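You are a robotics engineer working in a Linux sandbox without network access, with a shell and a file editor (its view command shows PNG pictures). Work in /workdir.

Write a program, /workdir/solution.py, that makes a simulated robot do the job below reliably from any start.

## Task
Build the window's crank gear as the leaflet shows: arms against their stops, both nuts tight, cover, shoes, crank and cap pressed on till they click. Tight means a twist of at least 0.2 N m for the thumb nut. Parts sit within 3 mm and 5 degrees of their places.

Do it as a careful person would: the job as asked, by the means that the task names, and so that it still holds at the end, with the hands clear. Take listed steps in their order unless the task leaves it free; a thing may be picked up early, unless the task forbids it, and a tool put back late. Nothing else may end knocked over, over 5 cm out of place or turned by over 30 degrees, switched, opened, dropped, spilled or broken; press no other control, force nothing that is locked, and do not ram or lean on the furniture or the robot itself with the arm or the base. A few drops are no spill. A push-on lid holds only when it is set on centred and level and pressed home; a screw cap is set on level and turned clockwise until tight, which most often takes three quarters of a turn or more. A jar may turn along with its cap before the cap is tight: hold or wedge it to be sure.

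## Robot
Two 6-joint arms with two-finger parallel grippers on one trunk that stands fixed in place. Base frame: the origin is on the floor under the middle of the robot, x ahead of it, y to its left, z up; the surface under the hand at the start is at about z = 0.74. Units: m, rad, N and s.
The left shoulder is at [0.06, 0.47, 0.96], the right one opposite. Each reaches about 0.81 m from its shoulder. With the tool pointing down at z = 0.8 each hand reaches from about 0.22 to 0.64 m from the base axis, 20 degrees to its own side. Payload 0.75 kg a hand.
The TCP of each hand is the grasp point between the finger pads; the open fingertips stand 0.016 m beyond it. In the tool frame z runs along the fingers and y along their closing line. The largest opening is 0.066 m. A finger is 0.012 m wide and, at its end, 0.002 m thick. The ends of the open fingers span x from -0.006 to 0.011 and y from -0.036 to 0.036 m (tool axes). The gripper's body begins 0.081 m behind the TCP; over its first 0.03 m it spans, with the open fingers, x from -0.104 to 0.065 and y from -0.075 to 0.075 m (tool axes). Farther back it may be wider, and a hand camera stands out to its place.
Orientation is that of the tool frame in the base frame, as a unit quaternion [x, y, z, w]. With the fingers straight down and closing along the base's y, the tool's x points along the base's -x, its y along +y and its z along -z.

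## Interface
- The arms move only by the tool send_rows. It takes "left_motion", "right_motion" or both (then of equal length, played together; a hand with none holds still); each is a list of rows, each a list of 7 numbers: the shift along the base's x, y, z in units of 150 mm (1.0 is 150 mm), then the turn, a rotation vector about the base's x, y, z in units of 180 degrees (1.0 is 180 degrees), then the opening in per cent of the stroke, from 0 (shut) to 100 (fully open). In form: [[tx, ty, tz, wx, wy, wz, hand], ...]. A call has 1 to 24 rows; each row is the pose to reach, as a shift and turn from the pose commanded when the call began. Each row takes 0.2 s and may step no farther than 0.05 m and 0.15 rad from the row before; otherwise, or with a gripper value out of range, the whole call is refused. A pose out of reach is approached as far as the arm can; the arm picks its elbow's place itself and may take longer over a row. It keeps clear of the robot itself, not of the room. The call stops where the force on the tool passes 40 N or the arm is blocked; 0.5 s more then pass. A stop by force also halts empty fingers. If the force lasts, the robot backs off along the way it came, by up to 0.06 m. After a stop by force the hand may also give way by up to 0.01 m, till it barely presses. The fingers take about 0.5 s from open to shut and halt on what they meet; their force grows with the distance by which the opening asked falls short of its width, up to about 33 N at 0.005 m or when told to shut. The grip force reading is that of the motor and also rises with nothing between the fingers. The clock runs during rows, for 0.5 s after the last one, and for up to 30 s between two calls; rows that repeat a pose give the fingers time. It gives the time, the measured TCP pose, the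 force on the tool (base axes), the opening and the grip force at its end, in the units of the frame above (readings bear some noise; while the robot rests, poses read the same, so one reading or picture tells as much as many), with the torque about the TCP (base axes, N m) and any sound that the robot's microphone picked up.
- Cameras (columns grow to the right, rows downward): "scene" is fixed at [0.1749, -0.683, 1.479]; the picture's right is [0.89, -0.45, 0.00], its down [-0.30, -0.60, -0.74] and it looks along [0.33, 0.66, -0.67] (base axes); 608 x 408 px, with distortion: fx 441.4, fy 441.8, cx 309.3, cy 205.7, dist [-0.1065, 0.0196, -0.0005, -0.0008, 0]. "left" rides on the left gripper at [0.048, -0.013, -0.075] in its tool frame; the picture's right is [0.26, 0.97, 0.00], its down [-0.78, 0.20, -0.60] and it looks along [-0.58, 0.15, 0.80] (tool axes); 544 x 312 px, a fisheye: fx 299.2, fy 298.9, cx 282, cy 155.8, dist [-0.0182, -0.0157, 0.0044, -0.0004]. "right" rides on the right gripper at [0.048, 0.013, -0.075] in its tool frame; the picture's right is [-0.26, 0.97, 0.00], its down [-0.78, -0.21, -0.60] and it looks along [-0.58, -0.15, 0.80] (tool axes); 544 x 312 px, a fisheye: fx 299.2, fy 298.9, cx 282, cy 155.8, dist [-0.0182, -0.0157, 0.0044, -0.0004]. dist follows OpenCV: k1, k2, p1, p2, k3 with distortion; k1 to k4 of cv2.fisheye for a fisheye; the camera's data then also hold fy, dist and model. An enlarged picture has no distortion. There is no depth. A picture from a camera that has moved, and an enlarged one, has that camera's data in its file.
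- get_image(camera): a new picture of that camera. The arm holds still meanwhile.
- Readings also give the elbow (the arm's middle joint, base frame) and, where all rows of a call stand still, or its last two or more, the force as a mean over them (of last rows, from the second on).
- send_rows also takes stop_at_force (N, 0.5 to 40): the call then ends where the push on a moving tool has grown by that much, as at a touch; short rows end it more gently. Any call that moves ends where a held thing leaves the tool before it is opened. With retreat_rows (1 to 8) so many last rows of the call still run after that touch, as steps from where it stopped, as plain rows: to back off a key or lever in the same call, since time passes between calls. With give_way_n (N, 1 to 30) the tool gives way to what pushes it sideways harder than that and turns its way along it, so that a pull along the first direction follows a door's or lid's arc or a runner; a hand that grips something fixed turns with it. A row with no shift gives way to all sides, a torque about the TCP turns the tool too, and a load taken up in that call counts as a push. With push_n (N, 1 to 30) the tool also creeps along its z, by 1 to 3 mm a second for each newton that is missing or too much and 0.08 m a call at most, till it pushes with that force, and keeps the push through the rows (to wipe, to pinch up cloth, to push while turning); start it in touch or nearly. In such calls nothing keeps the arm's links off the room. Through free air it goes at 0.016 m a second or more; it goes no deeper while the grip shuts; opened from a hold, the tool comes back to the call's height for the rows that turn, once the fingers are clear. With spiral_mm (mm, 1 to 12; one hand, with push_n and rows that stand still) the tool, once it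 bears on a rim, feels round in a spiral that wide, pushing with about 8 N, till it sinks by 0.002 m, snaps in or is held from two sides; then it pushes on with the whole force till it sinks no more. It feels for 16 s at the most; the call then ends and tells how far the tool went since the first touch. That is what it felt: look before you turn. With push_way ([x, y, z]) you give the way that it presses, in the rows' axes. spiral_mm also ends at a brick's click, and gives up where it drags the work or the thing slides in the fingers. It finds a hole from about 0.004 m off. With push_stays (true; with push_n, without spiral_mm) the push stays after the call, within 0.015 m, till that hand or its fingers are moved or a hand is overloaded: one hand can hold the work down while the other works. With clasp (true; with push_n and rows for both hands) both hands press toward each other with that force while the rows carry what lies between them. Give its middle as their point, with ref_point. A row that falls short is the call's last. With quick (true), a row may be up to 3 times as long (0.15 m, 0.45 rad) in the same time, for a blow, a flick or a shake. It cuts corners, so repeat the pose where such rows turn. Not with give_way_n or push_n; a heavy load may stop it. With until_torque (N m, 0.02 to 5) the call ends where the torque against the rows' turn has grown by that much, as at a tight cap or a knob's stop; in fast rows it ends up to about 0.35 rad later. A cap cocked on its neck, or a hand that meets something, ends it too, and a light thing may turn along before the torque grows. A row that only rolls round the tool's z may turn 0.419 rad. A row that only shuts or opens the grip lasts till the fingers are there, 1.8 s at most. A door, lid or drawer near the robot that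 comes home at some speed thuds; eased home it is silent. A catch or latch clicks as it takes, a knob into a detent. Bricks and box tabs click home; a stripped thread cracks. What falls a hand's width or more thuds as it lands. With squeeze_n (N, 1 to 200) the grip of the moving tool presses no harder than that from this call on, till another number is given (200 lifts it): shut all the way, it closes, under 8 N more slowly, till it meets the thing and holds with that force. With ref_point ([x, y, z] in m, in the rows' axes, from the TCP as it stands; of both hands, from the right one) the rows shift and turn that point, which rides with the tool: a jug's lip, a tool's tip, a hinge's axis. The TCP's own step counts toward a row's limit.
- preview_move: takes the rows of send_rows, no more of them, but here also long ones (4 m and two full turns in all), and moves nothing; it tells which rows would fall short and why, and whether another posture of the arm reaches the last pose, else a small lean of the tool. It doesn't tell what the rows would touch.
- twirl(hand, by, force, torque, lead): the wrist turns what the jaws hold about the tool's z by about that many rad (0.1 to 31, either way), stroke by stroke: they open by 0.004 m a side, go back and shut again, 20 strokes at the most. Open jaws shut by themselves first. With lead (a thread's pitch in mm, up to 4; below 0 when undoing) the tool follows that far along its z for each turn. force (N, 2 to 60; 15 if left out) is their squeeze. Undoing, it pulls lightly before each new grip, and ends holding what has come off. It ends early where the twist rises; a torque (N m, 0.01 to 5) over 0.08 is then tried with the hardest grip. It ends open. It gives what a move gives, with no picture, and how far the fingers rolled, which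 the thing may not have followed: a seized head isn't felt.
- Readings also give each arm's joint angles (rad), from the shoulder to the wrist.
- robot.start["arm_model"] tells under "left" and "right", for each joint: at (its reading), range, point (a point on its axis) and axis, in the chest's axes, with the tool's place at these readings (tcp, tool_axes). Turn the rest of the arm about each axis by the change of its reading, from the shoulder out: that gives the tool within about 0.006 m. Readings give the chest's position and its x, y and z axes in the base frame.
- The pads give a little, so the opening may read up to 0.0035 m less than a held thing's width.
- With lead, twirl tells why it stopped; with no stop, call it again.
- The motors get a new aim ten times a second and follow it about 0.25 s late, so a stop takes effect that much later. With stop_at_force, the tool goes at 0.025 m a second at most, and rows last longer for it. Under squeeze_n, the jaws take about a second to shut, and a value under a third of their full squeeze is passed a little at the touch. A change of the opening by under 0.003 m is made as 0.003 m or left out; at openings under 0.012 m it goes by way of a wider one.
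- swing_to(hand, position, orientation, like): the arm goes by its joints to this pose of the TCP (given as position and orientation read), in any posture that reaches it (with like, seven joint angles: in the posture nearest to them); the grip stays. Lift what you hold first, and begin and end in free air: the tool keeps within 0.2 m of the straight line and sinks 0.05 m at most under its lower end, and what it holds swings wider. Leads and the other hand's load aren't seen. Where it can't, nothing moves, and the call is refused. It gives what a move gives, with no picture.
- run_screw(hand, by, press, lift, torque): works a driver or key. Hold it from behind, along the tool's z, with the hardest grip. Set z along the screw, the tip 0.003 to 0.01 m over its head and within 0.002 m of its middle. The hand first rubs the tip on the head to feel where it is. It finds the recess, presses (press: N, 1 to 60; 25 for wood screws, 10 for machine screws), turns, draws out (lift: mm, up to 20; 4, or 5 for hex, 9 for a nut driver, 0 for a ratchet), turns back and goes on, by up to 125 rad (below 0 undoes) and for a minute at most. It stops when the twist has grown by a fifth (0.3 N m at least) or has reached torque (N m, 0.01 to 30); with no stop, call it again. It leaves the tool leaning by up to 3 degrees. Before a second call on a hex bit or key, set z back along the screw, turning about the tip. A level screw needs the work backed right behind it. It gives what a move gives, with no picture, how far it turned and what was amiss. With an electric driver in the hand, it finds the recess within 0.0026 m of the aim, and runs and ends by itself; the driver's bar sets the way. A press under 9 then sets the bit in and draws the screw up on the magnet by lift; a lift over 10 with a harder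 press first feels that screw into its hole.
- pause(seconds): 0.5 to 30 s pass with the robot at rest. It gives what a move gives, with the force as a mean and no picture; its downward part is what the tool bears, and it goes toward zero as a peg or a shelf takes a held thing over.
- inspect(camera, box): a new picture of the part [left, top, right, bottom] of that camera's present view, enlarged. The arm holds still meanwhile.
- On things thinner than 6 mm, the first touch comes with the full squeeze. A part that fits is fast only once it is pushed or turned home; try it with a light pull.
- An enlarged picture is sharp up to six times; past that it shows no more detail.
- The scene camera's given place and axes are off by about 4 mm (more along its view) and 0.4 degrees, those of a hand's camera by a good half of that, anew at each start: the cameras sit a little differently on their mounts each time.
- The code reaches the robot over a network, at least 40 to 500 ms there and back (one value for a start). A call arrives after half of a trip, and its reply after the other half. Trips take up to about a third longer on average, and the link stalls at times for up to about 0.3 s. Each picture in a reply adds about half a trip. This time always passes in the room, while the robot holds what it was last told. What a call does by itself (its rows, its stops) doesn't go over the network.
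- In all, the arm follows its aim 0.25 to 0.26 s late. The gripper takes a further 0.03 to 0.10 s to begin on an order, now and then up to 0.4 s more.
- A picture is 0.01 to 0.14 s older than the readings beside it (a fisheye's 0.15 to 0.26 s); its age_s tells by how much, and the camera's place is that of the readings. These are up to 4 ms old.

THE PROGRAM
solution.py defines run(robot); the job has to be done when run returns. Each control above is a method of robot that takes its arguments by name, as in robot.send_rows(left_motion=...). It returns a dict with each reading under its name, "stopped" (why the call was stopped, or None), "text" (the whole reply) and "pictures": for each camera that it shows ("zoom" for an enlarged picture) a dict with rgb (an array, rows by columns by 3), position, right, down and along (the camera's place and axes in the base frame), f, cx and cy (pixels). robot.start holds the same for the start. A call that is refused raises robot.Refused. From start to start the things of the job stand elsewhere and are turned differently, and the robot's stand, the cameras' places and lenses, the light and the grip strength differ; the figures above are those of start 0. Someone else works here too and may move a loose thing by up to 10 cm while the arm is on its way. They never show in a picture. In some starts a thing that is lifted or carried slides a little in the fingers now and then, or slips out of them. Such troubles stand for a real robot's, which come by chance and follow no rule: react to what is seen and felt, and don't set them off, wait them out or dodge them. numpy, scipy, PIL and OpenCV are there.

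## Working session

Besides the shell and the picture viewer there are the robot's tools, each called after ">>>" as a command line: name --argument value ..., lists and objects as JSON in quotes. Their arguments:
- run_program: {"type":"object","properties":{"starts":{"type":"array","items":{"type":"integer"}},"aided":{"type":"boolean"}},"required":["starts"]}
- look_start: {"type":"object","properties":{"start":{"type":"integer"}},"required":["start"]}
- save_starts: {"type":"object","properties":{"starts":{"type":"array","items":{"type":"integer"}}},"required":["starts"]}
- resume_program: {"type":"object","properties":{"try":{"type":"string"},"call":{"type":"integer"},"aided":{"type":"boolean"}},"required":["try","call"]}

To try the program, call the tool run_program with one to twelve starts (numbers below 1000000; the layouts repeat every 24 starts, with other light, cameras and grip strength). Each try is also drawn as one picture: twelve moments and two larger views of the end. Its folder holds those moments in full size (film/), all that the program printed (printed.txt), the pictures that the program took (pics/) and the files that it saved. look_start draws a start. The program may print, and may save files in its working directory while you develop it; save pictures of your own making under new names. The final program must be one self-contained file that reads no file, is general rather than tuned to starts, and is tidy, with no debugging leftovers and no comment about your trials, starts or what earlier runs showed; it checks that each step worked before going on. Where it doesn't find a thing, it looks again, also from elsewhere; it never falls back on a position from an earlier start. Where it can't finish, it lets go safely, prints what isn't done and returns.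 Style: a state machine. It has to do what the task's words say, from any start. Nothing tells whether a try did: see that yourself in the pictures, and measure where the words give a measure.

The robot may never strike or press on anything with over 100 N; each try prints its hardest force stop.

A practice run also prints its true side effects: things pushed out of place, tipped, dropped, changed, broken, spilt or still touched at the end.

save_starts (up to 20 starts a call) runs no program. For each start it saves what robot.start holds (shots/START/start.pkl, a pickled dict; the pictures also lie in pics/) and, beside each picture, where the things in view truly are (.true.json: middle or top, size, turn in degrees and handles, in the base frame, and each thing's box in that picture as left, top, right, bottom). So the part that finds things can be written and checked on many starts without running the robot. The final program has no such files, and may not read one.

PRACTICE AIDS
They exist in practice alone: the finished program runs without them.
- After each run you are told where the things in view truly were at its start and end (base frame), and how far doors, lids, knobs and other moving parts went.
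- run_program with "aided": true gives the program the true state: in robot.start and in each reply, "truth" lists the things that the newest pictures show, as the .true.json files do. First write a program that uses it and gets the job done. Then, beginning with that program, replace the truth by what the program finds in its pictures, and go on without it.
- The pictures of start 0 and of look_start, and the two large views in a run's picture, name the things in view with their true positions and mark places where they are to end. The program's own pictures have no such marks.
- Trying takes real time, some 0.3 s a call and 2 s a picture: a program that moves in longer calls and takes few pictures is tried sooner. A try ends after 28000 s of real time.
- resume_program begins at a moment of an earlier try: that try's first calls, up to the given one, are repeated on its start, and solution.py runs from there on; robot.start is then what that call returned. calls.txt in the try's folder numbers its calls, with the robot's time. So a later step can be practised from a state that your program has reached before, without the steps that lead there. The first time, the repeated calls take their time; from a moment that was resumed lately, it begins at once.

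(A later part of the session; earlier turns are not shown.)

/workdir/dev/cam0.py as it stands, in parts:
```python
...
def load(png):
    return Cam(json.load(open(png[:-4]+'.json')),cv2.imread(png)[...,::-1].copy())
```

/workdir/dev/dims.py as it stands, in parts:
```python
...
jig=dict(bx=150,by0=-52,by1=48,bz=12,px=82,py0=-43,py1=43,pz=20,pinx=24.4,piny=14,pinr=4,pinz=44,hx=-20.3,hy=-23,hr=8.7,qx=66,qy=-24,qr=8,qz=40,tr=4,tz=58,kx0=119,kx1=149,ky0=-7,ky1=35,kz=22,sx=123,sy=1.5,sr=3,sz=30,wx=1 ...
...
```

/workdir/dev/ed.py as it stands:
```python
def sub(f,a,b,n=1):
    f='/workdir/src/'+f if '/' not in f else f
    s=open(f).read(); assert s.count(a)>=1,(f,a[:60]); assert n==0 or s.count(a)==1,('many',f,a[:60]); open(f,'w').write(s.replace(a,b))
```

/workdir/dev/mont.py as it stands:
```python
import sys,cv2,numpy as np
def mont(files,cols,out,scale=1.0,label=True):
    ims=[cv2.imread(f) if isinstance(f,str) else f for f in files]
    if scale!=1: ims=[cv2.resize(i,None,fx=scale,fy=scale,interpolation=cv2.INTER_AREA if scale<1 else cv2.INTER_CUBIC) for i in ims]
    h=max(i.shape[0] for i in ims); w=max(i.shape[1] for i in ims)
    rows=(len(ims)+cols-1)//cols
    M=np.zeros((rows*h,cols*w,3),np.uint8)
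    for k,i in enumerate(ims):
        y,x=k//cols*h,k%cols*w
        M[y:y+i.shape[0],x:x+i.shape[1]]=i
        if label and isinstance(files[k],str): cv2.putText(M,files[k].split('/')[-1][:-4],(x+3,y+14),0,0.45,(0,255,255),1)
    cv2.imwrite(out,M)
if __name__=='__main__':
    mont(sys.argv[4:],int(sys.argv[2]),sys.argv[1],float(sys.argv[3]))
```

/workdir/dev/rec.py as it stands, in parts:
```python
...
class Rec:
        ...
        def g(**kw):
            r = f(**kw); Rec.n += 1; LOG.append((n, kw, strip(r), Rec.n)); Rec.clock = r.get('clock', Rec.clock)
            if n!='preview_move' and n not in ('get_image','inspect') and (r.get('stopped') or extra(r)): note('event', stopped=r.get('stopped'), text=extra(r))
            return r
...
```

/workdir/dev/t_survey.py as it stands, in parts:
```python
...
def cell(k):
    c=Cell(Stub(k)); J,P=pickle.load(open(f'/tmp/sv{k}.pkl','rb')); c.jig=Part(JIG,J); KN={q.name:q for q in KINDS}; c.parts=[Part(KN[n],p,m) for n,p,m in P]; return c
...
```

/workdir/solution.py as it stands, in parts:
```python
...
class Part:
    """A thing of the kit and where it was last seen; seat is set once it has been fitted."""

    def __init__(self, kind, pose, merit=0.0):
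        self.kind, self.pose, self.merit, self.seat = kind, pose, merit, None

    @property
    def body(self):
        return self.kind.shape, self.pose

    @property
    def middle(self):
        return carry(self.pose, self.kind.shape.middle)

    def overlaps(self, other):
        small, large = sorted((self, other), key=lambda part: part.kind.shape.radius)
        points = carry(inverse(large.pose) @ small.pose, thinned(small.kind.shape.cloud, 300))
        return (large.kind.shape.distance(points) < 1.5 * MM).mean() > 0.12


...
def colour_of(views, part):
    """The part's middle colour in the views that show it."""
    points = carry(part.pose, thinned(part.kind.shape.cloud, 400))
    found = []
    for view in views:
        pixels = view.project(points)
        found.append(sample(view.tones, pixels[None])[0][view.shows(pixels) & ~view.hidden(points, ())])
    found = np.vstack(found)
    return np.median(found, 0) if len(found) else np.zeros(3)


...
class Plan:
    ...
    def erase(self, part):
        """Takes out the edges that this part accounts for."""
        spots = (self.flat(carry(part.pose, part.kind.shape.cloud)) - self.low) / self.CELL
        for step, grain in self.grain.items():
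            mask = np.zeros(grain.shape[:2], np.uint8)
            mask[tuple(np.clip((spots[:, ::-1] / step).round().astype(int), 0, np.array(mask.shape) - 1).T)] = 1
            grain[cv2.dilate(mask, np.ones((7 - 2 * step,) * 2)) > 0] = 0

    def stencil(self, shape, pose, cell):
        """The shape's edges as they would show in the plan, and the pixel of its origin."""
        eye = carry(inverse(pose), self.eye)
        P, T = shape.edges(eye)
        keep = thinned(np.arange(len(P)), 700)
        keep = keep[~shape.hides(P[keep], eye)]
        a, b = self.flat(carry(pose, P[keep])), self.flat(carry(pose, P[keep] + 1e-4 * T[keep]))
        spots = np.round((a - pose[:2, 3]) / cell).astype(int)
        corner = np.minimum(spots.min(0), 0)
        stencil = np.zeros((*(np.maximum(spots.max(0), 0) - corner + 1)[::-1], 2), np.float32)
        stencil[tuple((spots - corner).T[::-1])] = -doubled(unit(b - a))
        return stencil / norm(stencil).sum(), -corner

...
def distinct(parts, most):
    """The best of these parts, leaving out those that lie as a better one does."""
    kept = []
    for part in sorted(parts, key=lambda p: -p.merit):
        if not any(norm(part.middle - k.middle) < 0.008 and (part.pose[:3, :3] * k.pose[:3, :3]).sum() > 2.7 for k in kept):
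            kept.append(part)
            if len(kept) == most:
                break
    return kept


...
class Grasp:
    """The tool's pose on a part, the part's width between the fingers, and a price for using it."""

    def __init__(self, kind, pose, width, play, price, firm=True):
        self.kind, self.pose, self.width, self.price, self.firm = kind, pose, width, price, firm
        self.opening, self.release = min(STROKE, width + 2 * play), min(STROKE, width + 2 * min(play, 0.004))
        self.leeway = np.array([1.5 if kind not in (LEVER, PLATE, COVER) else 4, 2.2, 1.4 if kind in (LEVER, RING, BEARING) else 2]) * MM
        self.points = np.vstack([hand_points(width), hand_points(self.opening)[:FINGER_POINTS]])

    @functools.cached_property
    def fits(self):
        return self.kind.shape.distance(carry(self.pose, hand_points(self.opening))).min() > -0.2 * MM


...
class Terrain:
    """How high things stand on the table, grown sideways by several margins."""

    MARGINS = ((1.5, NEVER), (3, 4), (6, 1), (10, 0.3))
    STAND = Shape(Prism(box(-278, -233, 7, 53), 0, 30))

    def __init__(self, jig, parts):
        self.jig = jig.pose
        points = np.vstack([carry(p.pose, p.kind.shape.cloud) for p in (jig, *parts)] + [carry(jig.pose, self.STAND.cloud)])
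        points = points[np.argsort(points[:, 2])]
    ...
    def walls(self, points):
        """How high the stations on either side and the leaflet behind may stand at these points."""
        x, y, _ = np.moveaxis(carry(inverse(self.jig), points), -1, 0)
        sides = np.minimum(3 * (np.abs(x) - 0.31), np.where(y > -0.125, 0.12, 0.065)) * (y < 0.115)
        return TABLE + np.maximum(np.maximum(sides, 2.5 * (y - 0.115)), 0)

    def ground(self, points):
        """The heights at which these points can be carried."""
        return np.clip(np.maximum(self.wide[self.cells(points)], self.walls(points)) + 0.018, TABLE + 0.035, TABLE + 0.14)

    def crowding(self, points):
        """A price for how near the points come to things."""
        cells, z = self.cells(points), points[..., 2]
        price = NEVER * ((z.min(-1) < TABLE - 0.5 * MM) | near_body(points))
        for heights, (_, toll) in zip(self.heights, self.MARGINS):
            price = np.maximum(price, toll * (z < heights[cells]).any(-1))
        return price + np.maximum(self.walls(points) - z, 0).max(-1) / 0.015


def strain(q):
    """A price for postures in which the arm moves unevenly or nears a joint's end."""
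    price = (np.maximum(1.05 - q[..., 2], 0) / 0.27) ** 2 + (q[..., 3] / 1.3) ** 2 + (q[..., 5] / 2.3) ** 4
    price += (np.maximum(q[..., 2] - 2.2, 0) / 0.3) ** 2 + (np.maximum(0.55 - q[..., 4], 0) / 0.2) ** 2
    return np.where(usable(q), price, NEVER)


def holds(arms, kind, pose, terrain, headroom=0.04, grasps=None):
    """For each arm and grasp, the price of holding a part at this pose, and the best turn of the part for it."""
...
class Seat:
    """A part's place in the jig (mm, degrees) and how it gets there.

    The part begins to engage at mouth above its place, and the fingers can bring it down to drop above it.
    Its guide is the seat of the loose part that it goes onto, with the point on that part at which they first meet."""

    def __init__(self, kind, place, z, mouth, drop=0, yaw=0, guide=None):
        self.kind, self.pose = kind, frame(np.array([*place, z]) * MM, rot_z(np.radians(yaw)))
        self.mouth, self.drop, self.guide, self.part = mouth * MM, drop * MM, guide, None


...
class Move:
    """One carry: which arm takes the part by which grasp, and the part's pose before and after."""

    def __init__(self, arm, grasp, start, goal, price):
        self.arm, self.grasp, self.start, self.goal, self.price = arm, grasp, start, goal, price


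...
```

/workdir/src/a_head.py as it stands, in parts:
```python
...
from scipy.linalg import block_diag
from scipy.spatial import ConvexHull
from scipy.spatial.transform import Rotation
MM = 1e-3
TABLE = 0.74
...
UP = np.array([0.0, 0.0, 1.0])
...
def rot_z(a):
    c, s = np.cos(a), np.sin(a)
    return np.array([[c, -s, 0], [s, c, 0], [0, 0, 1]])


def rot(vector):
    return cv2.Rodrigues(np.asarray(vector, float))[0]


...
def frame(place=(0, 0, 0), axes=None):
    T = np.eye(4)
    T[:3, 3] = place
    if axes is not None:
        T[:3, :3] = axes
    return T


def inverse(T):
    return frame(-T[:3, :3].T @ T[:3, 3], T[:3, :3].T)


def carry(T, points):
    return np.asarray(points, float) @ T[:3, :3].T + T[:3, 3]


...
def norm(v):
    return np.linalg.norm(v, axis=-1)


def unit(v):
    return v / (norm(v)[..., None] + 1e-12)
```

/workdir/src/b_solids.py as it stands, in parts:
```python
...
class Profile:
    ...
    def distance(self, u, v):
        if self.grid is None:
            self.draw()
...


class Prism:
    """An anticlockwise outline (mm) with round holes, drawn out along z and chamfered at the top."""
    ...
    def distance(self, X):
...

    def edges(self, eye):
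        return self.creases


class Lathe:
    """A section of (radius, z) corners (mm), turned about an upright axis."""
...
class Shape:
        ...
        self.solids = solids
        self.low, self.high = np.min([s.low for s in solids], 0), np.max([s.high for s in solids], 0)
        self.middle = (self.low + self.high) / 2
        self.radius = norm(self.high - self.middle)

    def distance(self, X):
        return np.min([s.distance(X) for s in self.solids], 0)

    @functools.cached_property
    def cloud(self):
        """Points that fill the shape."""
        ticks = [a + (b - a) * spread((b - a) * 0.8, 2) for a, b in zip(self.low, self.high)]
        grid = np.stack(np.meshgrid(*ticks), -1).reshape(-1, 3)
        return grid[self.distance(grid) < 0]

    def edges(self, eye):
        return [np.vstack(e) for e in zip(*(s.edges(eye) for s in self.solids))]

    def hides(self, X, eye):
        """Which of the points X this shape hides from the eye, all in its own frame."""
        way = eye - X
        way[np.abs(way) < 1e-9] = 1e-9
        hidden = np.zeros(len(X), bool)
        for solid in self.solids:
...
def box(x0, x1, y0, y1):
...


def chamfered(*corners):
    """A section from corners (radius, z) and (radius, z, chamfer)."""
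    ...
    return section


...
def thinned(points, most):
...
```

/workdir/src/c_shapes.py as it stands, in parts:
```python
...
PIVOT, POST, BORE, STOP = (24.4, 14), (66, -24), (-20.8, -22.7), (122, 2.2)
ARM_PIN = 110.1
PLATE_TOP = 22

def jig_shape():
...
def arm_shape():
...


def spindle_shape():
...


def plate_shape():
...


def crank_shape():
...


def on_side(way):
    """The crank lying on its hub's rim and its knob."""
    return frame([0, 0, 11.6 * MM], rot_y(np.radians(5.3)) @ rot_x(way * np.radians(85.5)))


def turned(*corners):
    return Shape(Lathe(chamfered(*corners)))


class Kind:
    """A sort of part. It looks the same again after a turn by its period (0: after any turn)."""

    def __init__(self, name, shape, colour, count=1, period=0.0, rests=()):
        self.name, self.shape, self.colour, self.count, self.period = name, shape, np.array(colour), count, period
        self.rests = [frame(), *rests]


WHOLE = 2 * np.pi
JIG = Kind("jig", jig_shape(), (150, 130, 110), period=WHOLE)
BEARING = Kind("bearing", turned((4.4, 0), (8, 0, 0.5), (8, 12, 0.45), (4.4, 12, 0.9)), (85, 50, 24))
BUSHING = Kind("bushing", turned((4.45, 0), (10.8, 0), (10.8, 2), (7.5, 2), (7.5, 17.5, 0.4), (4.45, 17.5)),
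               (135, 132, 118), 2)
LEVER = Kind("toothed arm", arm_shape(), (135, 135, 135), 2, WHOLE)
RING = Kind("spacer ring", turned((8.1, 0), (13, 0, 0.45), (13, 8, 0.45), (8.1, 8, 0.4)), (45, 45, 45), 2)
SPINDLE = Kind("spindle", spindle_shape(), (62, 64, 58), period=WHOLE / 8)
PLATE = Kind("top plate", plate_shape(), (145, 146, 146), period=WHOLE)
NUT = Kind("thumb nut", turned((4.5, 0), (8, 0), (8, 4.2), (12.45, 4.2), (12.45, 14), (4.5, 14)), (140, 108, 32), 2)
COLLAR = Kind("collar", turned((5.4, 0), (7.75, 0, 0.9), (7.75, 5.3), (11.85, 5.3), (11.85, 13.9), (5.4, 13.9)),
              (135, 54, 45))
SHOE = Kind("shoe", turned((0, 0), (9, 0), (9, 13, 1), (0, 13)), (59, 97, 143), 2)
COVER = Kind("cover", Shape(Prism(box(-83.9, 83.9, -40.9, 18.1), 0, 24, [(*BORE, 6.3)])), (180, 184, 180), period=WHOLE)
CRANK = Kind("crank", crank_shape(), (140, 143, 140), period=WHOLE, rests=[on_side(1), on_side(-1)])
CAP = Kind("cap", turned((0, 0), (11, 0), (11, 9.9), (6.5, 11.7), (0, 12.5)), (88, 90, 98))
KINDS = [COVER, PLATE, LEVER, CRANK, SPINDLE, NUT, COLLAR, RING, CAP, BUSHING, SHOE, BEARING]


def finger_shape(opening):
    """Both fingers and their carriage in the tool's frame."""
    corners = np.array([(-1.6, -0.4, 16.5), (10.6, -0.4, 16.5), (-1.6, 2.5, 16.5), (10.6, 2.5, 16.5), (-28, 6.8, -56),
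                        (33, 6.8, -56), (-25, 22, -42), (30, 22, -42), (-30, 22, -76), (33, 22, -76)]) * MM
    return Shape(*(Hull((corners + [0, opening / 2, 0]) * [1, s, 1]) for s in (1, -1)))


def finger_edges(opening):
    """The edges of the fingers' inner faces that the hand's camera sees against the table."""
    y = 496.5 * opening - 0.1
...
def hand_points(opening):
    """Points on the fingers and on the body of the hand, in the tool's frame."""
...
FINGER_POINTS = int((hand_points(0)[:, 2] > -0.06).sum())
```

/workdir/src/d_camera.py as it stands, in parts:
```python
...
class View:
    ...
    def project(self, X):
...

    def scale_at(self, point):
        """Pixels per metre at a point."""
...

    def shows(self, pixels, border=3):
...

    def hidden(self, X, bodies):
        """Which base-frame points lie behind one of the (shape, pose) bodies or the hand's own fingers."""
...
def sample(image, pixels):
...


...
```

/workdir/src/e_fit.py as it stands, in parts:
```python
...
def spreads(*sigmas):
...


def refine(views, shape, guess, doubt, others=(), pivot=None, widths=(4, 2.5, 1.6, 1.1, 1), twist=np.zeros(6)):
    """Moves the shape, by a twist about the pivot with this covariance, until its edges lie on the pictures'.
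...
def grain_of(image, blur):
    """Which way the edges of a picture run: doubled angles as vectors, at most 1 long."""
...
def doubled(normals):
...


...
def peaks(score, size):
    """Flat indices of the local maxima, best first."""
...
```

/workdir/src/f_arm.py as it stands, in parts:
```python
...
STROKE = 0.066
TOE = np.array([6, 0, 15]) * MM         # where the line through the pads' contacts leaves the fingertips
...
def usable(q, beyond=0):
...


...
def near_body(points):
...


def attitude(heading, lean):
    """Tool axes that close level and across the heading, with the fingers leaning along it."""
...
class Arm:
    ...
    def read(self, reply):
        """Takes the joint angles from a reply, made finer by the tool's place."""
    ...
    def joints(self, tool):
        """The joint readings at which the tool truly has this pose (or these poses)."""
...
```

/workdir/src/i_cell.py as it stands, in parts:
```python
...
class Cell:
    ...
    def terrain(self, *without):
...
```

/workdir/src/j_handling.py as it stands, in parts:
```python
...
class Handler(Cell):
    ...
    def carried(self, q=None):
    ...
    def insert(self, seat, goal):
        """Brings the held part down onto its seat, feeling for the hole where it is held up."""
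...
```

View /tmp/m.png

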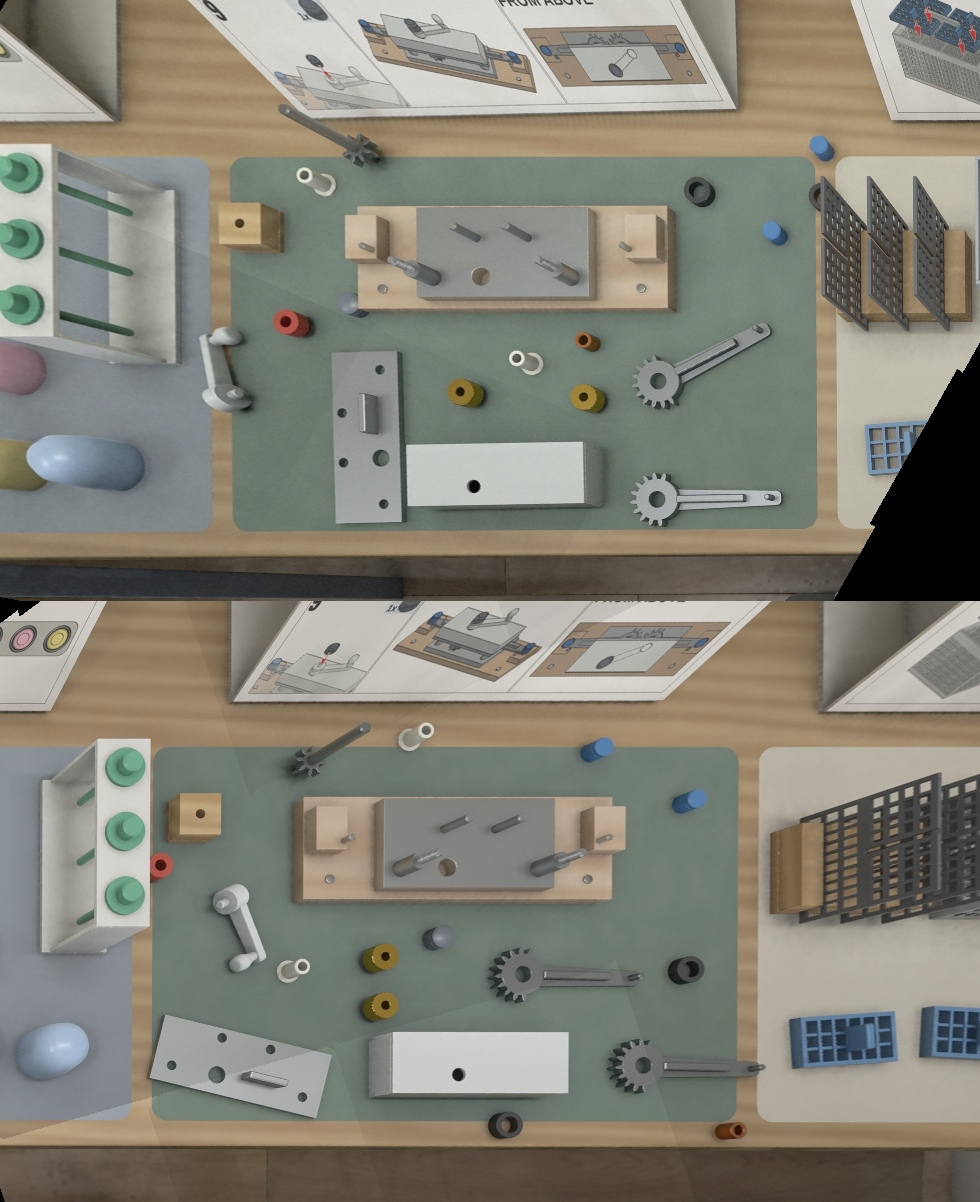

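```bash
cd /workdir/dev && cat > a_tmp.py <<'E'
from t_survey import *
import collections
D=collections.defaultdict(list)
for k in range(11):
    c=cell(k); J=c.jig.pose[:3,3]
    for t in json.load(open(f'/workdir/shots/{k}/pics/000_scene.true.json'))['things']:
        p=np.array(t.get('centre') or t.get('top')); loc=np.array([-(p[1]-J[1]),p[0]-J[0],p[2]-TABLE])
        if abs(loc[0])<.52: D[t['name']].append((loc,t.get('size')))
for n,v in D.items():
    L=np.array([a for a,b in v])*1e3
    print(f'{n:28s}',len(v),L.min(0).round(),L.max(0).round(),v[0][1])
E
python a_tmp.py
```

```text
pivot bushing                22 [-294. -260.    9.] [110. 104.   9.] [0.02, 0.02, 0.018]
toothed window arm           22 [ 109. -231.    6.] [240. -69.   6.] [0.146, 0.053, 0.013]
spacer ring                  22 [  28. -277.    4.] [318. 209.   4.] [0.025, 0.025, 0.008]
bronze foot bearing          11 [-159. -282.    6.] [268.  95.   6.] [0.015, 0.015, 0.012]
pinion spindle               11 [-290. -129.   36.] [ 31. 106.  36.] [0.029, 0.029, 0.072]
gear top plate               11 [-263. -223.    8.] [-136. -169.    8.] [0.168, 0.064, 0.017]
spindle collar               11 [-296. -132.    7.] [48. 94.  7.] [0.022, 0.022, 0.014]
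track shoe                   22 [131. -75.   6.] [312. 171.   6.] [0.018, 0.018, 0.013]
thumb nut                    22 [-100. -161.    7.] [ 83. -57.   7.] [0.024, 0.024, 0.014]
gear cover                   11 [   1. -234.   12.] [  33. -177.   12.] [0.168, 0.059, 0.024]
spare window crank           11 [-326. -165.   10.] [-182.   -5.   15.] [0.08, 0.024, 0.03]
```

```bash
cd /workdir/dev && cat > a_tmp.py <<'E'
from lib import *
for d in sorted(glob.glob('/workdir/runs/019_*')+glob.glob('/workdir/runs/020_*')):
    L=pickle.load(open(d+'/log.pkl','rb')); cur=None; R=[]
    for e in L:
        if e[0]=='send_rows': last=e[2]; side='left' if 'left_motion' in e[1] else 'right'
        if e[0]=='note' and e[2]=='range': cur=dict(lean=e[1].get('lean'),side=side,f=[],t=[],free=[],h=[]); R.append(cur)
        if e[0]=='note' and e[2]=='turn': cur['f'].append(last[side+'_finger_force']); cur['free'].append(last[side+'_wrist_torque'][2])
        if e[0]=='note' and e[2]=='tighten': cur['t'].append(last[side+'_wrist_torque'][2])
    for r in R:
        if r['t']: print(d[14:],r['side'],r['lean'] and round(r['lean']),'grip',np.median(r['f']),'free',np.median(r['free']),'first',r['t'][:10],'p90',np.percentile(r['t'],90).round(2))
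E
python a_tmp.py
```

```text
020_start0 right 17 grip 32.9 free 0.14 first [0.42, 0.42, 0.51, 0.51, 0.43, 0.43, 0.45, 0.5, 0.33, 0.15] p90 0.51
020_start0 left 30 grip 33.0 free 0.07 first [0.12, 0.11, 0.11, 0.1, 0.05, 0.09, 0.18, 0.13] p90 0.14
020_start2 right 17 grip 32.849999999999994 free 0.095 first [0.32, 0.39, 0.4, 0.52, 0.39, 0.51, 0.47, 0.44, 0.43, 0.41] p90 0.52
020_start2 left 35 grip 32.9 free 0.15 first [0.07, 0.06, 0.08, 0.09, 0.02, 0.09, 0.07, 0.04, 0.12, 0.07] p90 0.36
020_start6 right 17 grip 28.85 free 0.14 first [0.08, 0.08, 0.1, 0.06, 0.06, 0.1, 0.13, 0.06, 0.09, 0.05] p90 0.39
020_start6 left 10 grip 29.0 free 0.11 first [0.22, 0.27, 0.21, 0.2, 0.3, 0.23, 0.37, 0.37, 0.06, 0.05] p90 0.4
020_start8 left 35 grip 31.95 free 0.125 first [0.27, 0.16, 0.28, 0.32, 0.25, 0.3, 0.3, 0.41, 0.45, 0.25] p90 0.49
```

```bash
cd /workdir && cp -r src /workdir/dev/src_ctx5 && cat dev/ed.py && python - <<'E'
import sys; sys.path.insert(0,'dev')
from ed import sub
f='src/b_solids.py'
sub(f,'''    def edges(self, eye):
        return [np.vstack(e) for e in zip(*(s.edges(eye) for s in self.solids))]
''','''    @functools.cached_property
    def rim(self):
        """Points along its creases."""
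        return np.vstack([solid.creases[0] for solid in self.solids])

    def edges(self, eye):
        return [np.vstack(e) for e in zip(*(s.edges(eye) for s in self.solids))]
''')
f='src/c_shapes.py'
s=open(f).read()
a=s.index('def on_side(way):'); b=s.index('def finger_shape')
s=s[:a]+'''def turned(*corners):
    return Shape(Lathe(chamfered(*corners)))


class Kind:
    """A sort of part. It looks the same again after a turn by its period (0: after any turn).

    Its rests are the ways in which it can lie: upright first, then tipped by (pitch, roll, spin) in degrees."""

    def __init__(self, name, shape, colour, count=1, period=0.0, tipped=()):
        self.name, self.shape, self.colour, self.count, self.period = name, shape, np.array(colour), count, period
        ways = Rotation.from_euler("YXZ", [(0, 0, 0), *tipped], degrees=True).as_matrix()
        self.rests = [frame(-UP * (shape.rim @ axes[2]).min(), axes) for axes in ways]
        self.turns = np.array([frame(axes=rot_z(a)) for a in np.arange(0, WHOLE - 1e-3, period or WHOLE / 48)])

    def period_at(self, pose):
        """The turn about the upright after which it looks the same at this pose."""
        return self.period if abs(pose[2, 2]) > 0.95 else WHOLE


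WHOLE = 2 * np.pi
SIDEWAYS, HEADLONG = (90, 0, 0), (180, 0, 0)
JIG = Kind("jig", jig_shape(), (150, 130, 110), period=WHOLE)
BEARING = Kind("bearing", turned((4.4, 0), (8, 0, 0.5), (8, 12, 0.45), (4.4, 12, 0.9)), (85, 50, 24), tipped=[SIDEWAYS])
BUSHING = Kind("bushing", turned((4.45, 0), (10.8, 0), (10.8, 2), (7.5, 2), (7.5, 17.5, 0.4), (4.45, 17.5)),
               (135, 132, 118), 2, tipped=[(102, 0, 0), HEADLONG])
LEVER = Kind("toothed arm", arm_shape(), (120, 120, 120), 2, WHOLE)
RING = Kind("spacer ring", turned((8.1, 0), (13, 0, 0.45), (13, 8, 0.45), (8.1, 8, 0.4)), (45, 45, 45), 2,
            tipped=[SIDEWAYS])
SPINDLE = Kind("spindle", spindle_shape(), (62, 64, 58), period=WHOLE / 8, tipped=[(99.5, 0, 22.5)])
PLATE = Kind("top plate", plate_shape(), (145, 146, 146), period=WHOLE)
NUT = Kind("thumb nut", turned((4.5, 0), (8, 0), (8, 4.2), (12.45, 4.2), (12.45, 14), (4.5, 14)), (140, 108, 32), 2,
           tipped=[SIDEWAYS, HEADLONG])
COLLAR = Kind("collar", turned((5.4, 0), (7.75, 0, 0.9), (7.75, 5.3), (11.85, 5.3), (11.85, 13.9), (5.4, 13.9)),
              (135, 54, 45), tipped=[SIDEWAYS, HEADLONG])
SHOE = Kind("shoe", turned((0, 9.5), (3.3, 9.5), (3.3, 0), (9, 0), (9, 13, 1), (0, 13)), (59, 97, 143), 2,
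            tipped=[SIDEWAYS, HEADLONG])
COVER = Kind("cover", Shape(Prism(box(-83.9, 83.9, -40.9, 18.1), 0, 24, [(*BORE, 6.3)])), (180, 184, 180), period=WHOLE)
CRANK = Kind("crank", crank_shape(), (140, 143, 140), period=WHOLE, tipped=[(5.3, 85.5, 0), (5.3, -85.5, 0)])
CAP = Kind("cap", turned((0, 8), (4.5, 8), (4.5, 0), (11, 0), (11, 9.9), (6.5, 11.7), (0, 12.5)), (88, 90, 98),
           tipped=[SIDEWAYS, HEADLONG])
KINDS = [COVER, PLATE, LEVER, CRANK, SPINDLE, NUT, COLLAR, RING, CAP, BUSHING, SHOE, BEARING]
SNAPS = (COVER, SHOE, CRANK, CAP)


'''+s[b:]
open(f,'w').write(s)
E
cat > dev/a_tmp.py <<'E'
from lib import *
for k in KINDS: print(k.name,[ (r[2,3]*1e3).round(1) for r in k.rests], len(k.shape.rim))
E
cd dev && python a_tmp.py
```

```text
def sub(f,a,b,n=1):
    f='/workdir/src/'+f if '/' not in f else f
    s=open(f).read(); assert s.count(a)>=1,(f,a[:60]); assert n==0 or s.count(a)==1,('many',f,a[:60]); open(f,'w').write(s.replace(a,b))
cover [np.float64(-0.0)] 790
top plate [np.float64(-0.0)] 1104
toothed arm [np.float64(-0.0)] 1286
crank [np.float64(-0.0), np.float64(12.0), np.float64(12.0)] 428
spindle [np.float64(-0.0), np.float64(16.6)] 436
thumb nut [np.float64(-0.0), np.float64(12.4), np.float64(14.0)] 230
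collar [np.float64(-0.0), np.float64(11.8), np.float64(13.9)] 261
spacer ring [np.float64(-0.0), np.float64(13.0)] 349
cap [np.float64(-0.0), np.float64(11.0), np.float64(9.9)] 142
bushing [np.float64(-0.0), np.float64(11.0), np.float64(17.5)] 241
shoe [np.float64(-0.0), np.float64(9.0), np.float64(13.0)] 151
bearing [np.float64(-0.0), np.float64(8.0)] 207
```

```bash
cd /workdir && python - <<'E'
import sys; sys.path.insert(0,'dev')
from ed import sub
sub('b_solids.py','''    def rim(self):
        """Points along its creases."""
        return np.vstack([solid.creases[0] for solid in self.solids])
''','''    def sample(self):
        """Some points along its creases and within it."""
        return np.vstack([thinned(np.vstack([solid.creases[0] for solid in self.solids]), 260), thinned(self.cloud, 100)])
''')
sub('c_shapes.py','shape.rim @ axes[2]','shape.sample @ axes[2]')
E
cat > src/g_survey.py <<'E'


# ---------------------------------------------------------------- finding things on the table

BENCH = np.array([[0.2, -0.48], [0.8, 0.5]])


class Part:
    """A thing of the kit and where it was last seen; seat is set once it has been fitted."""

    def __init__(self, kind, pose, merit=0.0):
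        self.kind, self.pose, self.merit, self.seat = kind, pose, merit, None

    @property
    def body(self):
        return self.kind.shape, self.pose

    @property
    def middle(self):
        return carry(self.pose, self.kind.shape.middle)

    @property
    def points(self):
        return carry(self.pose, self.kind.shape.sample)

    @property
    def rest(self):
        """The way of lying that is nearest to the part's pose."""
        ups = (self.pose @ self.kind.turns)[:, 2, :3]
        return max(self.kind.rests, key=lambda rest: (ups @ rest[2, :3]).max())

    def doubt(self, shift, turn):
        """The covariance of the part's pose; its height and tilt are known where it lies on the table."""
        rest = self.rest
        height = self.middle[2] - TABLE - carry(rest, self.kind.shape.middle)[2]
        lies = abs(height) < 0.003 and (self.pose[2, :3] @ self.kind.turns[:, :3, :3] @ rest[2, :3]).max() > 0.997
        turn = turn * (0.04 / min(0.04, self.kind.shape.radius)) if self.kind.period_at(self.pose) else 1e-4
        return level_doubt(shift, *((0.001, 0.005) if lies else (0.003, 0.05)), turn)

    def overlaps(self, other):
        small, large = sorted((self, other), key=lambda part: part.kind.shape.radius)
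        points = carry(inverse(large.pose) @ small.pose, thinned(small.kind.shape.cloud, 300))
        return (large.kind.shape.distance(points) < 0).mean() > 0.1


def level_doubt(shift, height, tilt, turn):
    return spreads(shift, shift, height, tilt, tilt, turn)


def colour_of(views, part):
    """The part's middle colour in the views that show it."""
    points = carry(part.pose, thinned(part.kind.shape.cloud, 400))
    found = []
    for view in views:
        pixels = view.project(points)
        found.append(sample(view.tones, pixels[None])[0][view.shows(pixels) & ~view.hidden(points, ())])
    found = np.vstack(found)
    return np.median(found, 0) if len(found) > 40 else None


def colour_misfit(views, part):
    """How unlike its kind's colour the part shows, in units of what light and shade can do."""
    colour = colour_of(views, part)
    if colour is None:
        return np.inf
    ratio = np.log((colour + 12) / (part.kind.colour + 12))
    return np.hypot(norm(ratio - ratio.mean()) / 0.22, ratio.mean() / 0.45)


class Plan:
    """One level of the bench as seen from straight above, put together from views that share one eye."""

    CELL = 1 * MM

    def __init__(self, views, region, level=TABLE):
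        self.views, self.low, self.level, self.eye = views, region[0], level, views[0].pose[:3, 3]
        x, y = (np.arange(a, b, self.CELL) for a, b in region.T)
        ground = np.stack([*np.meshgrid(x, y), np.full((len(y), len(x)), level)], -1)
        image, inside = np.zeros(ground.shape, np.float32), np.zeros(ground.shape[:2])
        for view in views:
            pixels = view.project(ground)
            depth = np.minimum(pixels, view.size - 1 - pixels).min(-1)
            better = depth > inside
            image[better], inside[better] = sample(view.tones, pixels)[better], depth[better]
        shown = cv2.erode((inside > 0).astype(np.float32), np.ones((7, 7)))[..., None]
        self.grain = {1: grain_of(image, 1.0) * shown, 2: cv2.pyrDown(grain_of(image, 1.6) * shown)}

    def flat(self, X):
        """Where points show on the level."""
        return self.eye[:2] + (X - self.eye)[:, :2] * (self.eye[2] - self.level) / (self.eye[2] - X[:, 2:])

    def erase(self, part):
        """Takes out the edges that this part accounts for."""
        spots = (self.flat(carry(part.pose, part.kind.shape.cloud)) - self.low) / self.CELL
        for step, grain in self.grain.items():
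            mask = np.zeros(grain.shape[:2], np.uint8)
            mask[tuple(np.clip((spots[:, ::-1] / step).round().astype(int), 0, np.array(mask.shape) - 1).T)] = 1
            grain[cv2.dilate(mask, np.ones((7 - 2 * step,) * 2)) > 0] = 0

    def stencil(self, shape, pose, cell):
        """The shape's edges as they would show in the plan, and the pixel of its origin."""
        eye = carry(inverse(pose), self.eye)
        P, T = shape.edges(eye)
        keep = thinned(np.arange(len(P)), 700)
        keep = keep[~shape.hides(P[keep], eye)]
        a, b = self.flat(carry(pose, P[keep])), self.flat(carry(pose, P[keep] + 1e-4 * T[keep]))
        spots = np.round((a - pose[:2, 3]) / cell).astype(int)
        corner = np.minimum(spots.min(0), 0)
        stencil = np.zeros((*(np.maximum(spots.max(0), 0) - corner + 1)[::-1], 2), np.float32)
        stencil[tuple((spots - corner).T[::-1])] = -doubled(unit(b - a))
        return stencil / norm(stencil).sum(), -corner

    def candidates(self, kind, rest):
        """The places where the edges of this kind, lying this way, lie best on the plan's."""
        shape, period, found = kind.shape, kind.period_at(rest), []
        step = 2 if shape.radius > 0.04 else 1
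        grain, cell = self.grain[step], step * self.CELL
        yaws = np.arange(0, period, min(0.35, 0.008 / shape.radius)) if period else [0]
        tile = min(170, 7 * (self.eye[2] - self.level) / carry(rest, shape.sample)[:, 2].max())
        cuts = [np.linspace(0, n, 1 + int(np.ceil(n / tile))).astype(int) for n in grain.shape[1::-1]]
        for (x0, x1), (y0, y1) in itertools.product(*(list(zip(c, c[1:])) for c in cuts)):
            centre = np.r_[self.low + cell * np.array([x0 + x1, y0 + y1]) / 2, self.level]
            for yaw in yaws:
                lying = frame(axes=rot_z(yaw)) @ rest
                stencil, (u, v) = self.stencil(shape, frame(centre) @ lying, cell)
                size = x1 - x0 + stencil.shape[1] - 1, y1 - y0 + stencil.shape[0] - 1
                window = cv2.warpAffine(grain, np.float32([[1, 0, u - x0], [0, 1, v - y0]]), size, flags=cv2.INTER_NEAREST)
                score = cv2.matchTemplate(window, stencil, cv2.TM_CCORR)
                for i in peaks(score, 9)[:2 if period else 8]:
                    place = self.low + cell * np.array([x0 + i % (x1 - x0), y0 + i // (x1 - x0)])
                    found.append(Part(kind, frame([*place, self.level]) @ lying, score.flat[i]))
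        return distinct(found, 80)


def distinct(parts, most):
    """The best of these parts, leaving out those that lie as a better one does."""
    kept = []
    for part in sorted(parts, key=lambda p: -p.merit):
        if not any(norm(part.pose[:3, 3] - k.pose[:3, 3]) < 0.008 and (part.pose[:3, :3] * k.pose[:3, :3]).sum() > 2.7
                   for k in kept):
            kept.append(part)
            if len(kept) == most:
                break
    return kept


def judged(views, part, others=()):
    """A candidate fitted to the views that show it, with a merit from its edges and its colour; or None."""
    kind = part.kind
    views = [v for v in views if v.shows(v.project(part.middle), -0.5 * kind.shape.radius * v.scale_at(part.middle))]
    misfit = colour_misfit(views, part) if views else np.inf
    if misfit > 4:
        return None
    fit = refine(views, kind.shape, part.pose, part.doubt(0.004, 0.1), others, widths=(6, 4, 2.5, 1.6, 1.1, 1))
    return Part(kind, fit.pose, 0.3 * part.merit + 0.7 * fit.score - 0.03 * misfit ** 2)


def recognise(plan, kind, rests, lay=lambda part: [part], others=()):
    """The likeliest parts of a kind in the plan, best first; lay tells how a candidate could really lie."""
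    found = []
    for rest in rests:
        laid = (part for candidate in plan.candidates(kind, rest) for part in lay(candidate))
        found += [judged(plan.views, part, others) for part in itertools.islice(laid, 12 if kind.period_at(rest) else 25)]
    return distinct(filter(None, found), 6)
E
cat > src/h_plan.py <<'E'


# ---------------------------------------------------------------- choosing grasps

LEANS = np.radians([-25, -10, 0, 10, 17, 24, 30, 35, 40, 45, 50])
NEVER = 1e3
DETOUR = 5


class Grasp:
    """The tool's pose on a part, the part's width between the fingers, and a price for using it.

    Only a firm grasp is good for fitting the part."""

    def __init__(self, kind, pose, width, play, price, firm=True):
        self.kind, self.pose, self.width, self.price, self.firm = kind, pose, width, price, firm
        self.opening, self.release = min(STROKE, width + 2 * play), min(STROKE, width + 2 * min(play, 0.004))
        self.leeway = np.array([4 if kind in (LEVER, PLATE, COVER) and play else 1.5, 2.2,
                                1.4 if kind in (LEVER, RING, BEARING) else 2]) * MM
        self.points = np.vstack([hand_points(width), hand_points(self.opening)[:FINGER_POINTS]])

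    @functools.cached_property
    def fits(self):
        return self.kind.shape.distance(carry(self.pose, hand_points(self.opening))).min() > -0.2 * MM


def grasps_at(kind, x, y, floor, width, headings=(0,), play=6, price=0.0, tip=TOE):
    """Grasps (mm, degrees) that close level through an upright line, with the fingertips just above a floor."""
    found = []
    for heading, lean in itertools.product(np.radians(headings), LEANS):
        axes = attitude(heading, lean)
        below = (tip @ axes.T)[2] - (hand_points(0)[:FINGER_POINTS] @ axes.T)[:, 2].min()
        pose = frame(np.array([x, y, floor]) * MM + below * UP - axes @ tip, axes)
        found.append(Grasp(kind, pose, width * MM, play * MM, price))
    return found


def tipping_grasps(kind, point, width, closing=(0, 1, 0), count=24):
    """Grasps (mm) from all round a closing line through a point, by which a part can be tipped over or upright."""
    found = []
    for angle in np.arange(count) * WHOLE / count:
        along = rot(angle * np.array(closing)) @ np.roll(closing, 1)
        axes = np.c_[np.cross(closing, along), closing, along]
        found.append(Grasp(kind, frame(np.array(point) * MM - axes @ (TOE - 3 * MM * UP), axes), width * MM, 5 * MM, 2, False))
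    return found


def fitting(grasps):
    return [grasp for grasp in grasps if grasp.fits]


@functools.cache
def grasps_of(kind):
    def rounded(floor, middle, width, play=6):
        return grasps_at(kind, 0, 0, floor, width, play=play) + tipping_grasps(kind, (0, 0, middle), width)

    both, phases = (0, 180), np.arange(0, 45, 7.5)
    return fitting({
        BEARING: lambda: rounded(5, 7, 16),
        BUSHING: lambda: rounded(6, 11, 15),
        RING: lambda: rounded(0.8, 6, 25.9),
        NUT: lambda: rounded(3.5, 9, 24.9),
        COLLAR: lambda: rounded(4.5, 9.5, 23.7, 4.5),
        SHOE: lambda: rounded(3, 7, 18),
        CAP: lambda: rounded(1.5, 6, 22.2),
        LEVER: lambda: [g for x in (36, 55, 75) for g in grasps_at(kind, x, 0, 4.4, 8, both, 4, (x - 36) / 20)]
        + [g for s in (1, -1) for g in grasps_at(kind, -1.9, -2.3 * s, 2, 46.4, np.add(both, 140.6 * s), 4, 6)],
        SPINDLE: lambda: grasps_at(kind, 0, 0, 36, 9.9, phases)
        + tipping_grasps(kind, (0, 0, 34), 9.9, rot_z(np.pi / 8)[:, 1]),
        PLATE: lambda: grasps_at(kind, 21, -18.4, 7, 6.2, both) + grasps_at(kind, 21, -18.4, 7, 37, (90, -90), 4, 1),
        COVER: lambda: [g for x in (-20, 0, 20) for g in grasps_at(kind, x, -11.4, 13, 59, both, price=abs(x) / 20)],
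        CRANK: lambda: grasps_at(kind, 0, 0, 2.5, 24, np.add.outer(both, np.arange(-30, 31, 15)).ravel())
        + [g for s in (1, -1) for g in tipping_grasps(kind, (60.3, 0, 23), 17, (s, 0, 0), 48)
           + tipping_grasps(kind, (30, 0, 4), 7.2, (0, 0, s))],
    }[kind]())


@functools.cache
def presses_of(kind):
    """Poses of the fingertips on top of a part, for pressing it home."""
    around, edge = np.arange(0, 360, 15), np.array([9, 0, 16]) * MM
    x, y, floor, width, headings = {SHOE: (0, 0, 14, 0, [0]), CAP: (0, 0, 13.5, 0, [0]), CRANK: (0, 0, 15.2, 13, around),
                                    COVER: (3, -11.4, 25, 0, around)}[kind]
    return fitting(grasps_at(kind, x, y, floor, width, headings, 0, tip=edge))


@functools.cache
def nudges_of(kind):
    """Grasps by which a fitted part can be turned where it is."""
    if kind is LEVER:
        return fitting(grasps_at(kind, ARM_PIN, 0, 6, 5.6, np.arange(0, 360, 15), 4))
    return [grasp for grasp in grasps_of(kind) if grasp.firm]


class Terrain:
    """How high things stand on the table, grown sideways by several margins."""

    MARGINS = ((1.5, NEVER), (3, 4), (6, 1), (10, 0.3))
    STAND = Shape(Prism(box(-278, -233, 7, 53), 0, 30))

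    def __init__(self, jig, parts):
        self.jig = jig.pose
        points = np.vstack([carry(p.pose, p.kind.shape.cloud) for p in (jig, *parts)] + [carry(jig.pose, self.STAND.cloud)])
        points = points[np.argsort(points[:, 2])]
        heights = np.zeros(((BENCH[1] - BENCH[0]) / MM).astype(int) + 1, np.float32)
        heights[self.cells(points)] = points[:, 2] + 0.5 * MM
        self.heights = [cv2.dilate(heights, cv2.getStructuringElement(cv2.MORPH_ELLIPSE, (int(2 * margin) | 1,) * 2))
                        for margin, _ in self.MARGINS]
        self.wide = cv2.dilate(self.heights[-1], np.ones((21, 21)))
        self.floor = np.maximum(cv2.morphologyEx(heights, cv2.MORPH_CLOSE, np.ones((3, 3))), TABLE)

    @staticmethod
    def cells(points):
        spots = ((np.clip(points[..., :2], *BENCH) - BENCH[0]) / MM).astype(int)
        return spots[..., 0], spots[..., 1]

    def walls(self, points):
        """How high the stations on either side and the leaflet behind may stand at these points."""
        x, y, _ = np.moveaxis(carry(inverse(self.jig), points), -1, 0)
        sides = np.minimum(3 * (np.abs(x) - 0.31), np.where(y > -0.125, 0.12, 0.065)) * (y < 0.115)
        return TABLE + np.maximum(np.maximum(sides, 2.5 * (y - 0.115)), 0)

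    def ground(self, points):
        """The heights at which these points can be carried."""
        return np.clip(np.maximum(self.wide[self.cells(points)], self.walls(points)) + 0.016, TABLE + 0.022, TABLE + 0.14)

    def crowding(self, points):
        """A price for how near the points come to things."""
        cells, z = self.cells(points), points[..., 2]
        price = NEVER * ((z.min(-1) < TABLE - 0.5 * MM) | near_body(points))
        for heights, (_, toll) in zip(self.heights, self.MARGINS):
            price = np.maximum(price, toll * (z < heights[cells]).any(-1))
        return price + np.maximum(self.walls(points) - z, 0).max(-1) / 0.015

    def clearance(self, points):
        return (points[:, 2] - self.floor[self.cells(points)]).min()

    def levels(self, region):
        """The heights within a region on which something could have come to lie, each with the box round it."""
        (i0, i1), (j0, j1) = self.cells(region)
        floor = self.floor[i0:i1, j0:j1]
        steps = np.ceil((floor - TABLE - 1e-3) / 0.009)
        for step in np.unique(steps[steps > 0]):
            cells = np.argwhere(steps == step)
            if len(cells) > 150:
                yield np.median(floor[steps == step]), BENCH[0] + (np.array([cells.min(0), cells.max(0)]) + [i0, j0]) * MM

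    def settled(self, part, eye):
        """The part as it would come to rest on what is under it, keeping its place as seen from the eye."""
        slopes = np.array(list(itertools.product(np.arange(-0.4, 0.41, 0.025), repeat=2)))
        pose, shape = part.pose, part.kind.shape
        for _ in range(2):
            points, centre = carry(pose, shape.sample), carry(pose, shape.cloud.mean(0))
            lifts = (self.floor[self.cells(points)] - points[:, 2] - slopes @ (points - centre)[:, :2].T).max(1)
            best = np.argmin(lifts + 0.003 * norm(slopes))
            shift = (eye - centre) * lifts[best] / (eye[2] - centre[2])
            pose = frame(centre + shift, rot([slopes[best, 1], -slopes[best, 0], 0])) @ frame(-centre) @ pose
        return Part(part.kind, pose, part.merit)


def strain(q):
    """A price for postures in which the arm moves unevenly or nears a joint's end."""
    price = (np.maximum(1.05 - q[..., 2], 0) / 0.27) ** 2 + (q[..., 3] / 1.3) ** 2 + (q[..., 5] / 2.3) ** 4
    price += (np.maximum(q[..., 2] - 2.2, 0) / 0.3) ** 2 + (np.maximum(0.55 - q[..., 4], 0) / 0.2) ** 2
    return np.where(usable(q), price, NEVER)


def lean_of(tools):
    return np.arctan2(-tools[..., 2, 0], -tools[..., 2, 2])


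def tool_prices(arms, tools, grasp, terrain, headroom):
    """For each arm, the price of having the tool at each of these poses and of coming down to it."""
    prices = np.full((len(arms), len(tools)), NEVER)
    down = np.flatnonzero((tools[:, 2, 2] < -0.55) & (np.abs(tools[:, 2, 1]) < 0.45))
    if len(down):
        T, lean = tools[down], lean_of(tools[down])
        above = T + headroom * np.outer([0, 0, 1, 0], [0, 0, 0, 1])
        prices[:, down] = [np.maximum(strain(arm.joints(T)), 0.6 * strain(arm.joints(above))) for arm in arms]
        prices[:, down] += 0.5 * (((lean - 0.15) / 0.6) ** 2 + (lean < -0.05)) + 4 * np.abs(T[:, 2, 1])
    reached = np.flatnonzero(prices.min(0) < NEVER / 2)
    if len(reached):
        T = tools[reached]
        prices[:, reached] += terrain.crowding(grasp.points @ np.swapaxes(T[:, :3, :3], 1, 2) + T[:, None, :3, 3])
    return prices


class Holds:
    """For each arm and grasp, the price of holding a part at a pose, and the best turn of the part for it."""

    def __init__(self, arms, grasps, pose, terrain, headroom=0.04):
        self.arms, self.grasps, posed = arms, grasps, pose @ grasps[0].kind.turns
        prices = np.stack([tool_prices(arms, posed @ g.pose, g, terrain, headroom) + g.price / 2 for g in grasps], 1)
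        self.prices, self.poses = prices.min(2), posed[prices.argmin(2)]

    def to(self, goal, tolls=0):
        """The cheapest carry from this pose to that of other holds."""
        prices = self.prices + goal.prices + tolls
        best = np.unravel_index(prices.argmin(), prices.shape)
        return Move(self.arms[best[0]], self.grasps[best[1]], self.poses[best], goal.poses[best], prices[best])


class Move:
    """One carry: which arm takes the part by which grasp, and the part's pose before and after."""

    def __init__(self, arm, grasp, start, goal, price):
        self.arm, self.grasp, self.start, self.goal, self.price = arm, grasp, start, goal, price


def free_spots(kind, rest, terrain, most):
    """Poses on the mat in front of the jig where a part could be set down for a while."""
    spots = []
    for x, y, yaw in np.random.default_rng(0).uniform([-0.22, -0.235, 0], [0.22, -0.065, kind.period_at(rest)], (1500, 3)):
        lying = frame(axes=rot_z(yaw)) @ rest
        pose = terrain.jig @ frame([x, y, 0] - carry(lying, kind.shape.middle) * [1, 1, 0]) @ lying
        points = carry(pose, kind.shape.sample)
        across, along, _ = carry(inverse(terrain.jig), points).T
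        if along.min() > -0.255 and np.abs(across).max() < 0.27 and not terrain.heights[-1][terrain.cells(points)].any():
            spots.append(pose)
            if len(spots) == most:
                break
    return spots


def route(part, start, goal, terrain, tolls, direct=True):
    """The first of the carries that take a part from its holds to those of its seat, and the price of them all.

    The first carry ends on the mat where the part has to be turned, tipped or handed to the other arm."""
    kind = part.kind
    move = start.to(goal, tolls)
    if direct and move.price < 1.5 * DETOUR:
        return move, move.price, True
    rests = kind.rests[:1] if part.rest is kind.rests[0] else kind.rests[kind is SPINDLE:]
    stops = [Holds(start.arms, start.grasps, pose, terrain)
             for rest in rests for pose in free_spots(kind, rest, terrain, 60 if kind.period_at(rest) else 30)]
    nodes = [start, *stops, goal]
    prices = np.array([node.prices.ravel() for node in nodes])
    hops = np.array([(prices + row).min(1) for row in prices + np.ravel(tolls)]) + DETOUR * (4 if kind is SPINDLE else 1)
    hops[0, -1] += NEVER * (not direct)
    totals, onward = dijkstra(hops.T, indices=len(nodes) - 1, return_predecessors=True)
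    return start.to(nodes[onward[0]], tolls), totals[0] - DETOUR, nodes[onward[0]] is goal


# ---------------------------------------------------------------- the leaflet

class Seat:
    """A part's place in the jig (mm, degrees) and how it gets there.

    The part engages at each of its gates above its place, and the fingers can bring it down to drop above it.
    Its guide is the seat of the loose part that it goes onto, with the point on that part at which they first meet."""

    def __init__(self, kind, place, z, gates, drop=0, yaw=0, guide=None):
        self.kind, self.pose = kind, frame(np.array([*place, z]) * MM, rot_z(np.radians(yaw)))
        self.gates, self.drop, self.guide, self.part = np.array(gates) * MM, drop * MM, guide, None


def mirrored(place):
    return -place[0], place[1]


def leaflet():
    """The seats in the order of the leaflet."""
    pivots, posts, pins = ((p, mirrored(p)) for p in (PIVOT, POST, (PIVOT[0] + ARM_PIN, STOPPED)))
    levers = [Seat(LEVER, pivots[0], 24, [15.5], yaw=0.3), Seat(LEVER, pivots[1], 24, [15.5], yaw=179.7)]
    spindle = Seat(SPINDLE, BORE, 14, [10], yaw=71.5)
    top = (spindle, (0, 0, 72))
    crank = Seat(CRANK, BORE, 74, [12], yaw=29.5, guide=top)
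    return [Seat(BEARING, BORE, 12, [10], 5), *(Seat(BUSHING, p, 22, [23.5]) for p in pivots),
            *levers,
            *(Seat(RING, p, 32, [7.5], 1) for p in pivots), spindle,
            Seat(PLATE, (0, 0), 41.2, [16.8]),
            *(Seat(NUT, p, 46, [12]) for p in posts), Seat(COLLAR, BORE, 41, [45, 5], 2, guide=top),
            Seat(COVER, (0, 0), 46, [18], guide=top),
            *(Seat(SHOE, p, 28, [9.3], guide=(lever, (ARM_PIN, 0, 13))) for p, lever in zip(pins, levers)),
            crank,
            Seat(CAP, BORE, 89.2, [5.8], guide=(crank, (0, 0, 21)))]
E
python - <<'E'
import sys; sys.path.insert(0,'dev')
from ed import sub
sub('a_head.py','from scipy.spatial import ConvexHull','from scipy.sparse.csgraph import dijkstra\nfrom scipy.spatial import ConvexHull')
sub('c_shapes.py','ARM_PIN = 110.1\n','ARM_PIN, STOPPED = 110.1, 12.5           # the pin at the end of a toothed arm, and its y with the arm at its stop\n')
E
awk '$1>=1229 && $1<=1240' runs/020_start2/notes.txt | cut -c1-150 | grep "peck\|guide"
```

```text
1233 2330s guide score=0 twist=[0.0 0.0 0.0 0.0 0.0 0.0] count=0 aside=[0.0 0.0 86.0]
1238 2339s peck spot=[0.0 0.0] was=[-1.1 0.9 -2.5] now=[-0.3 2.1 -5.8] force=[8.2 6.2 0.0]
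```

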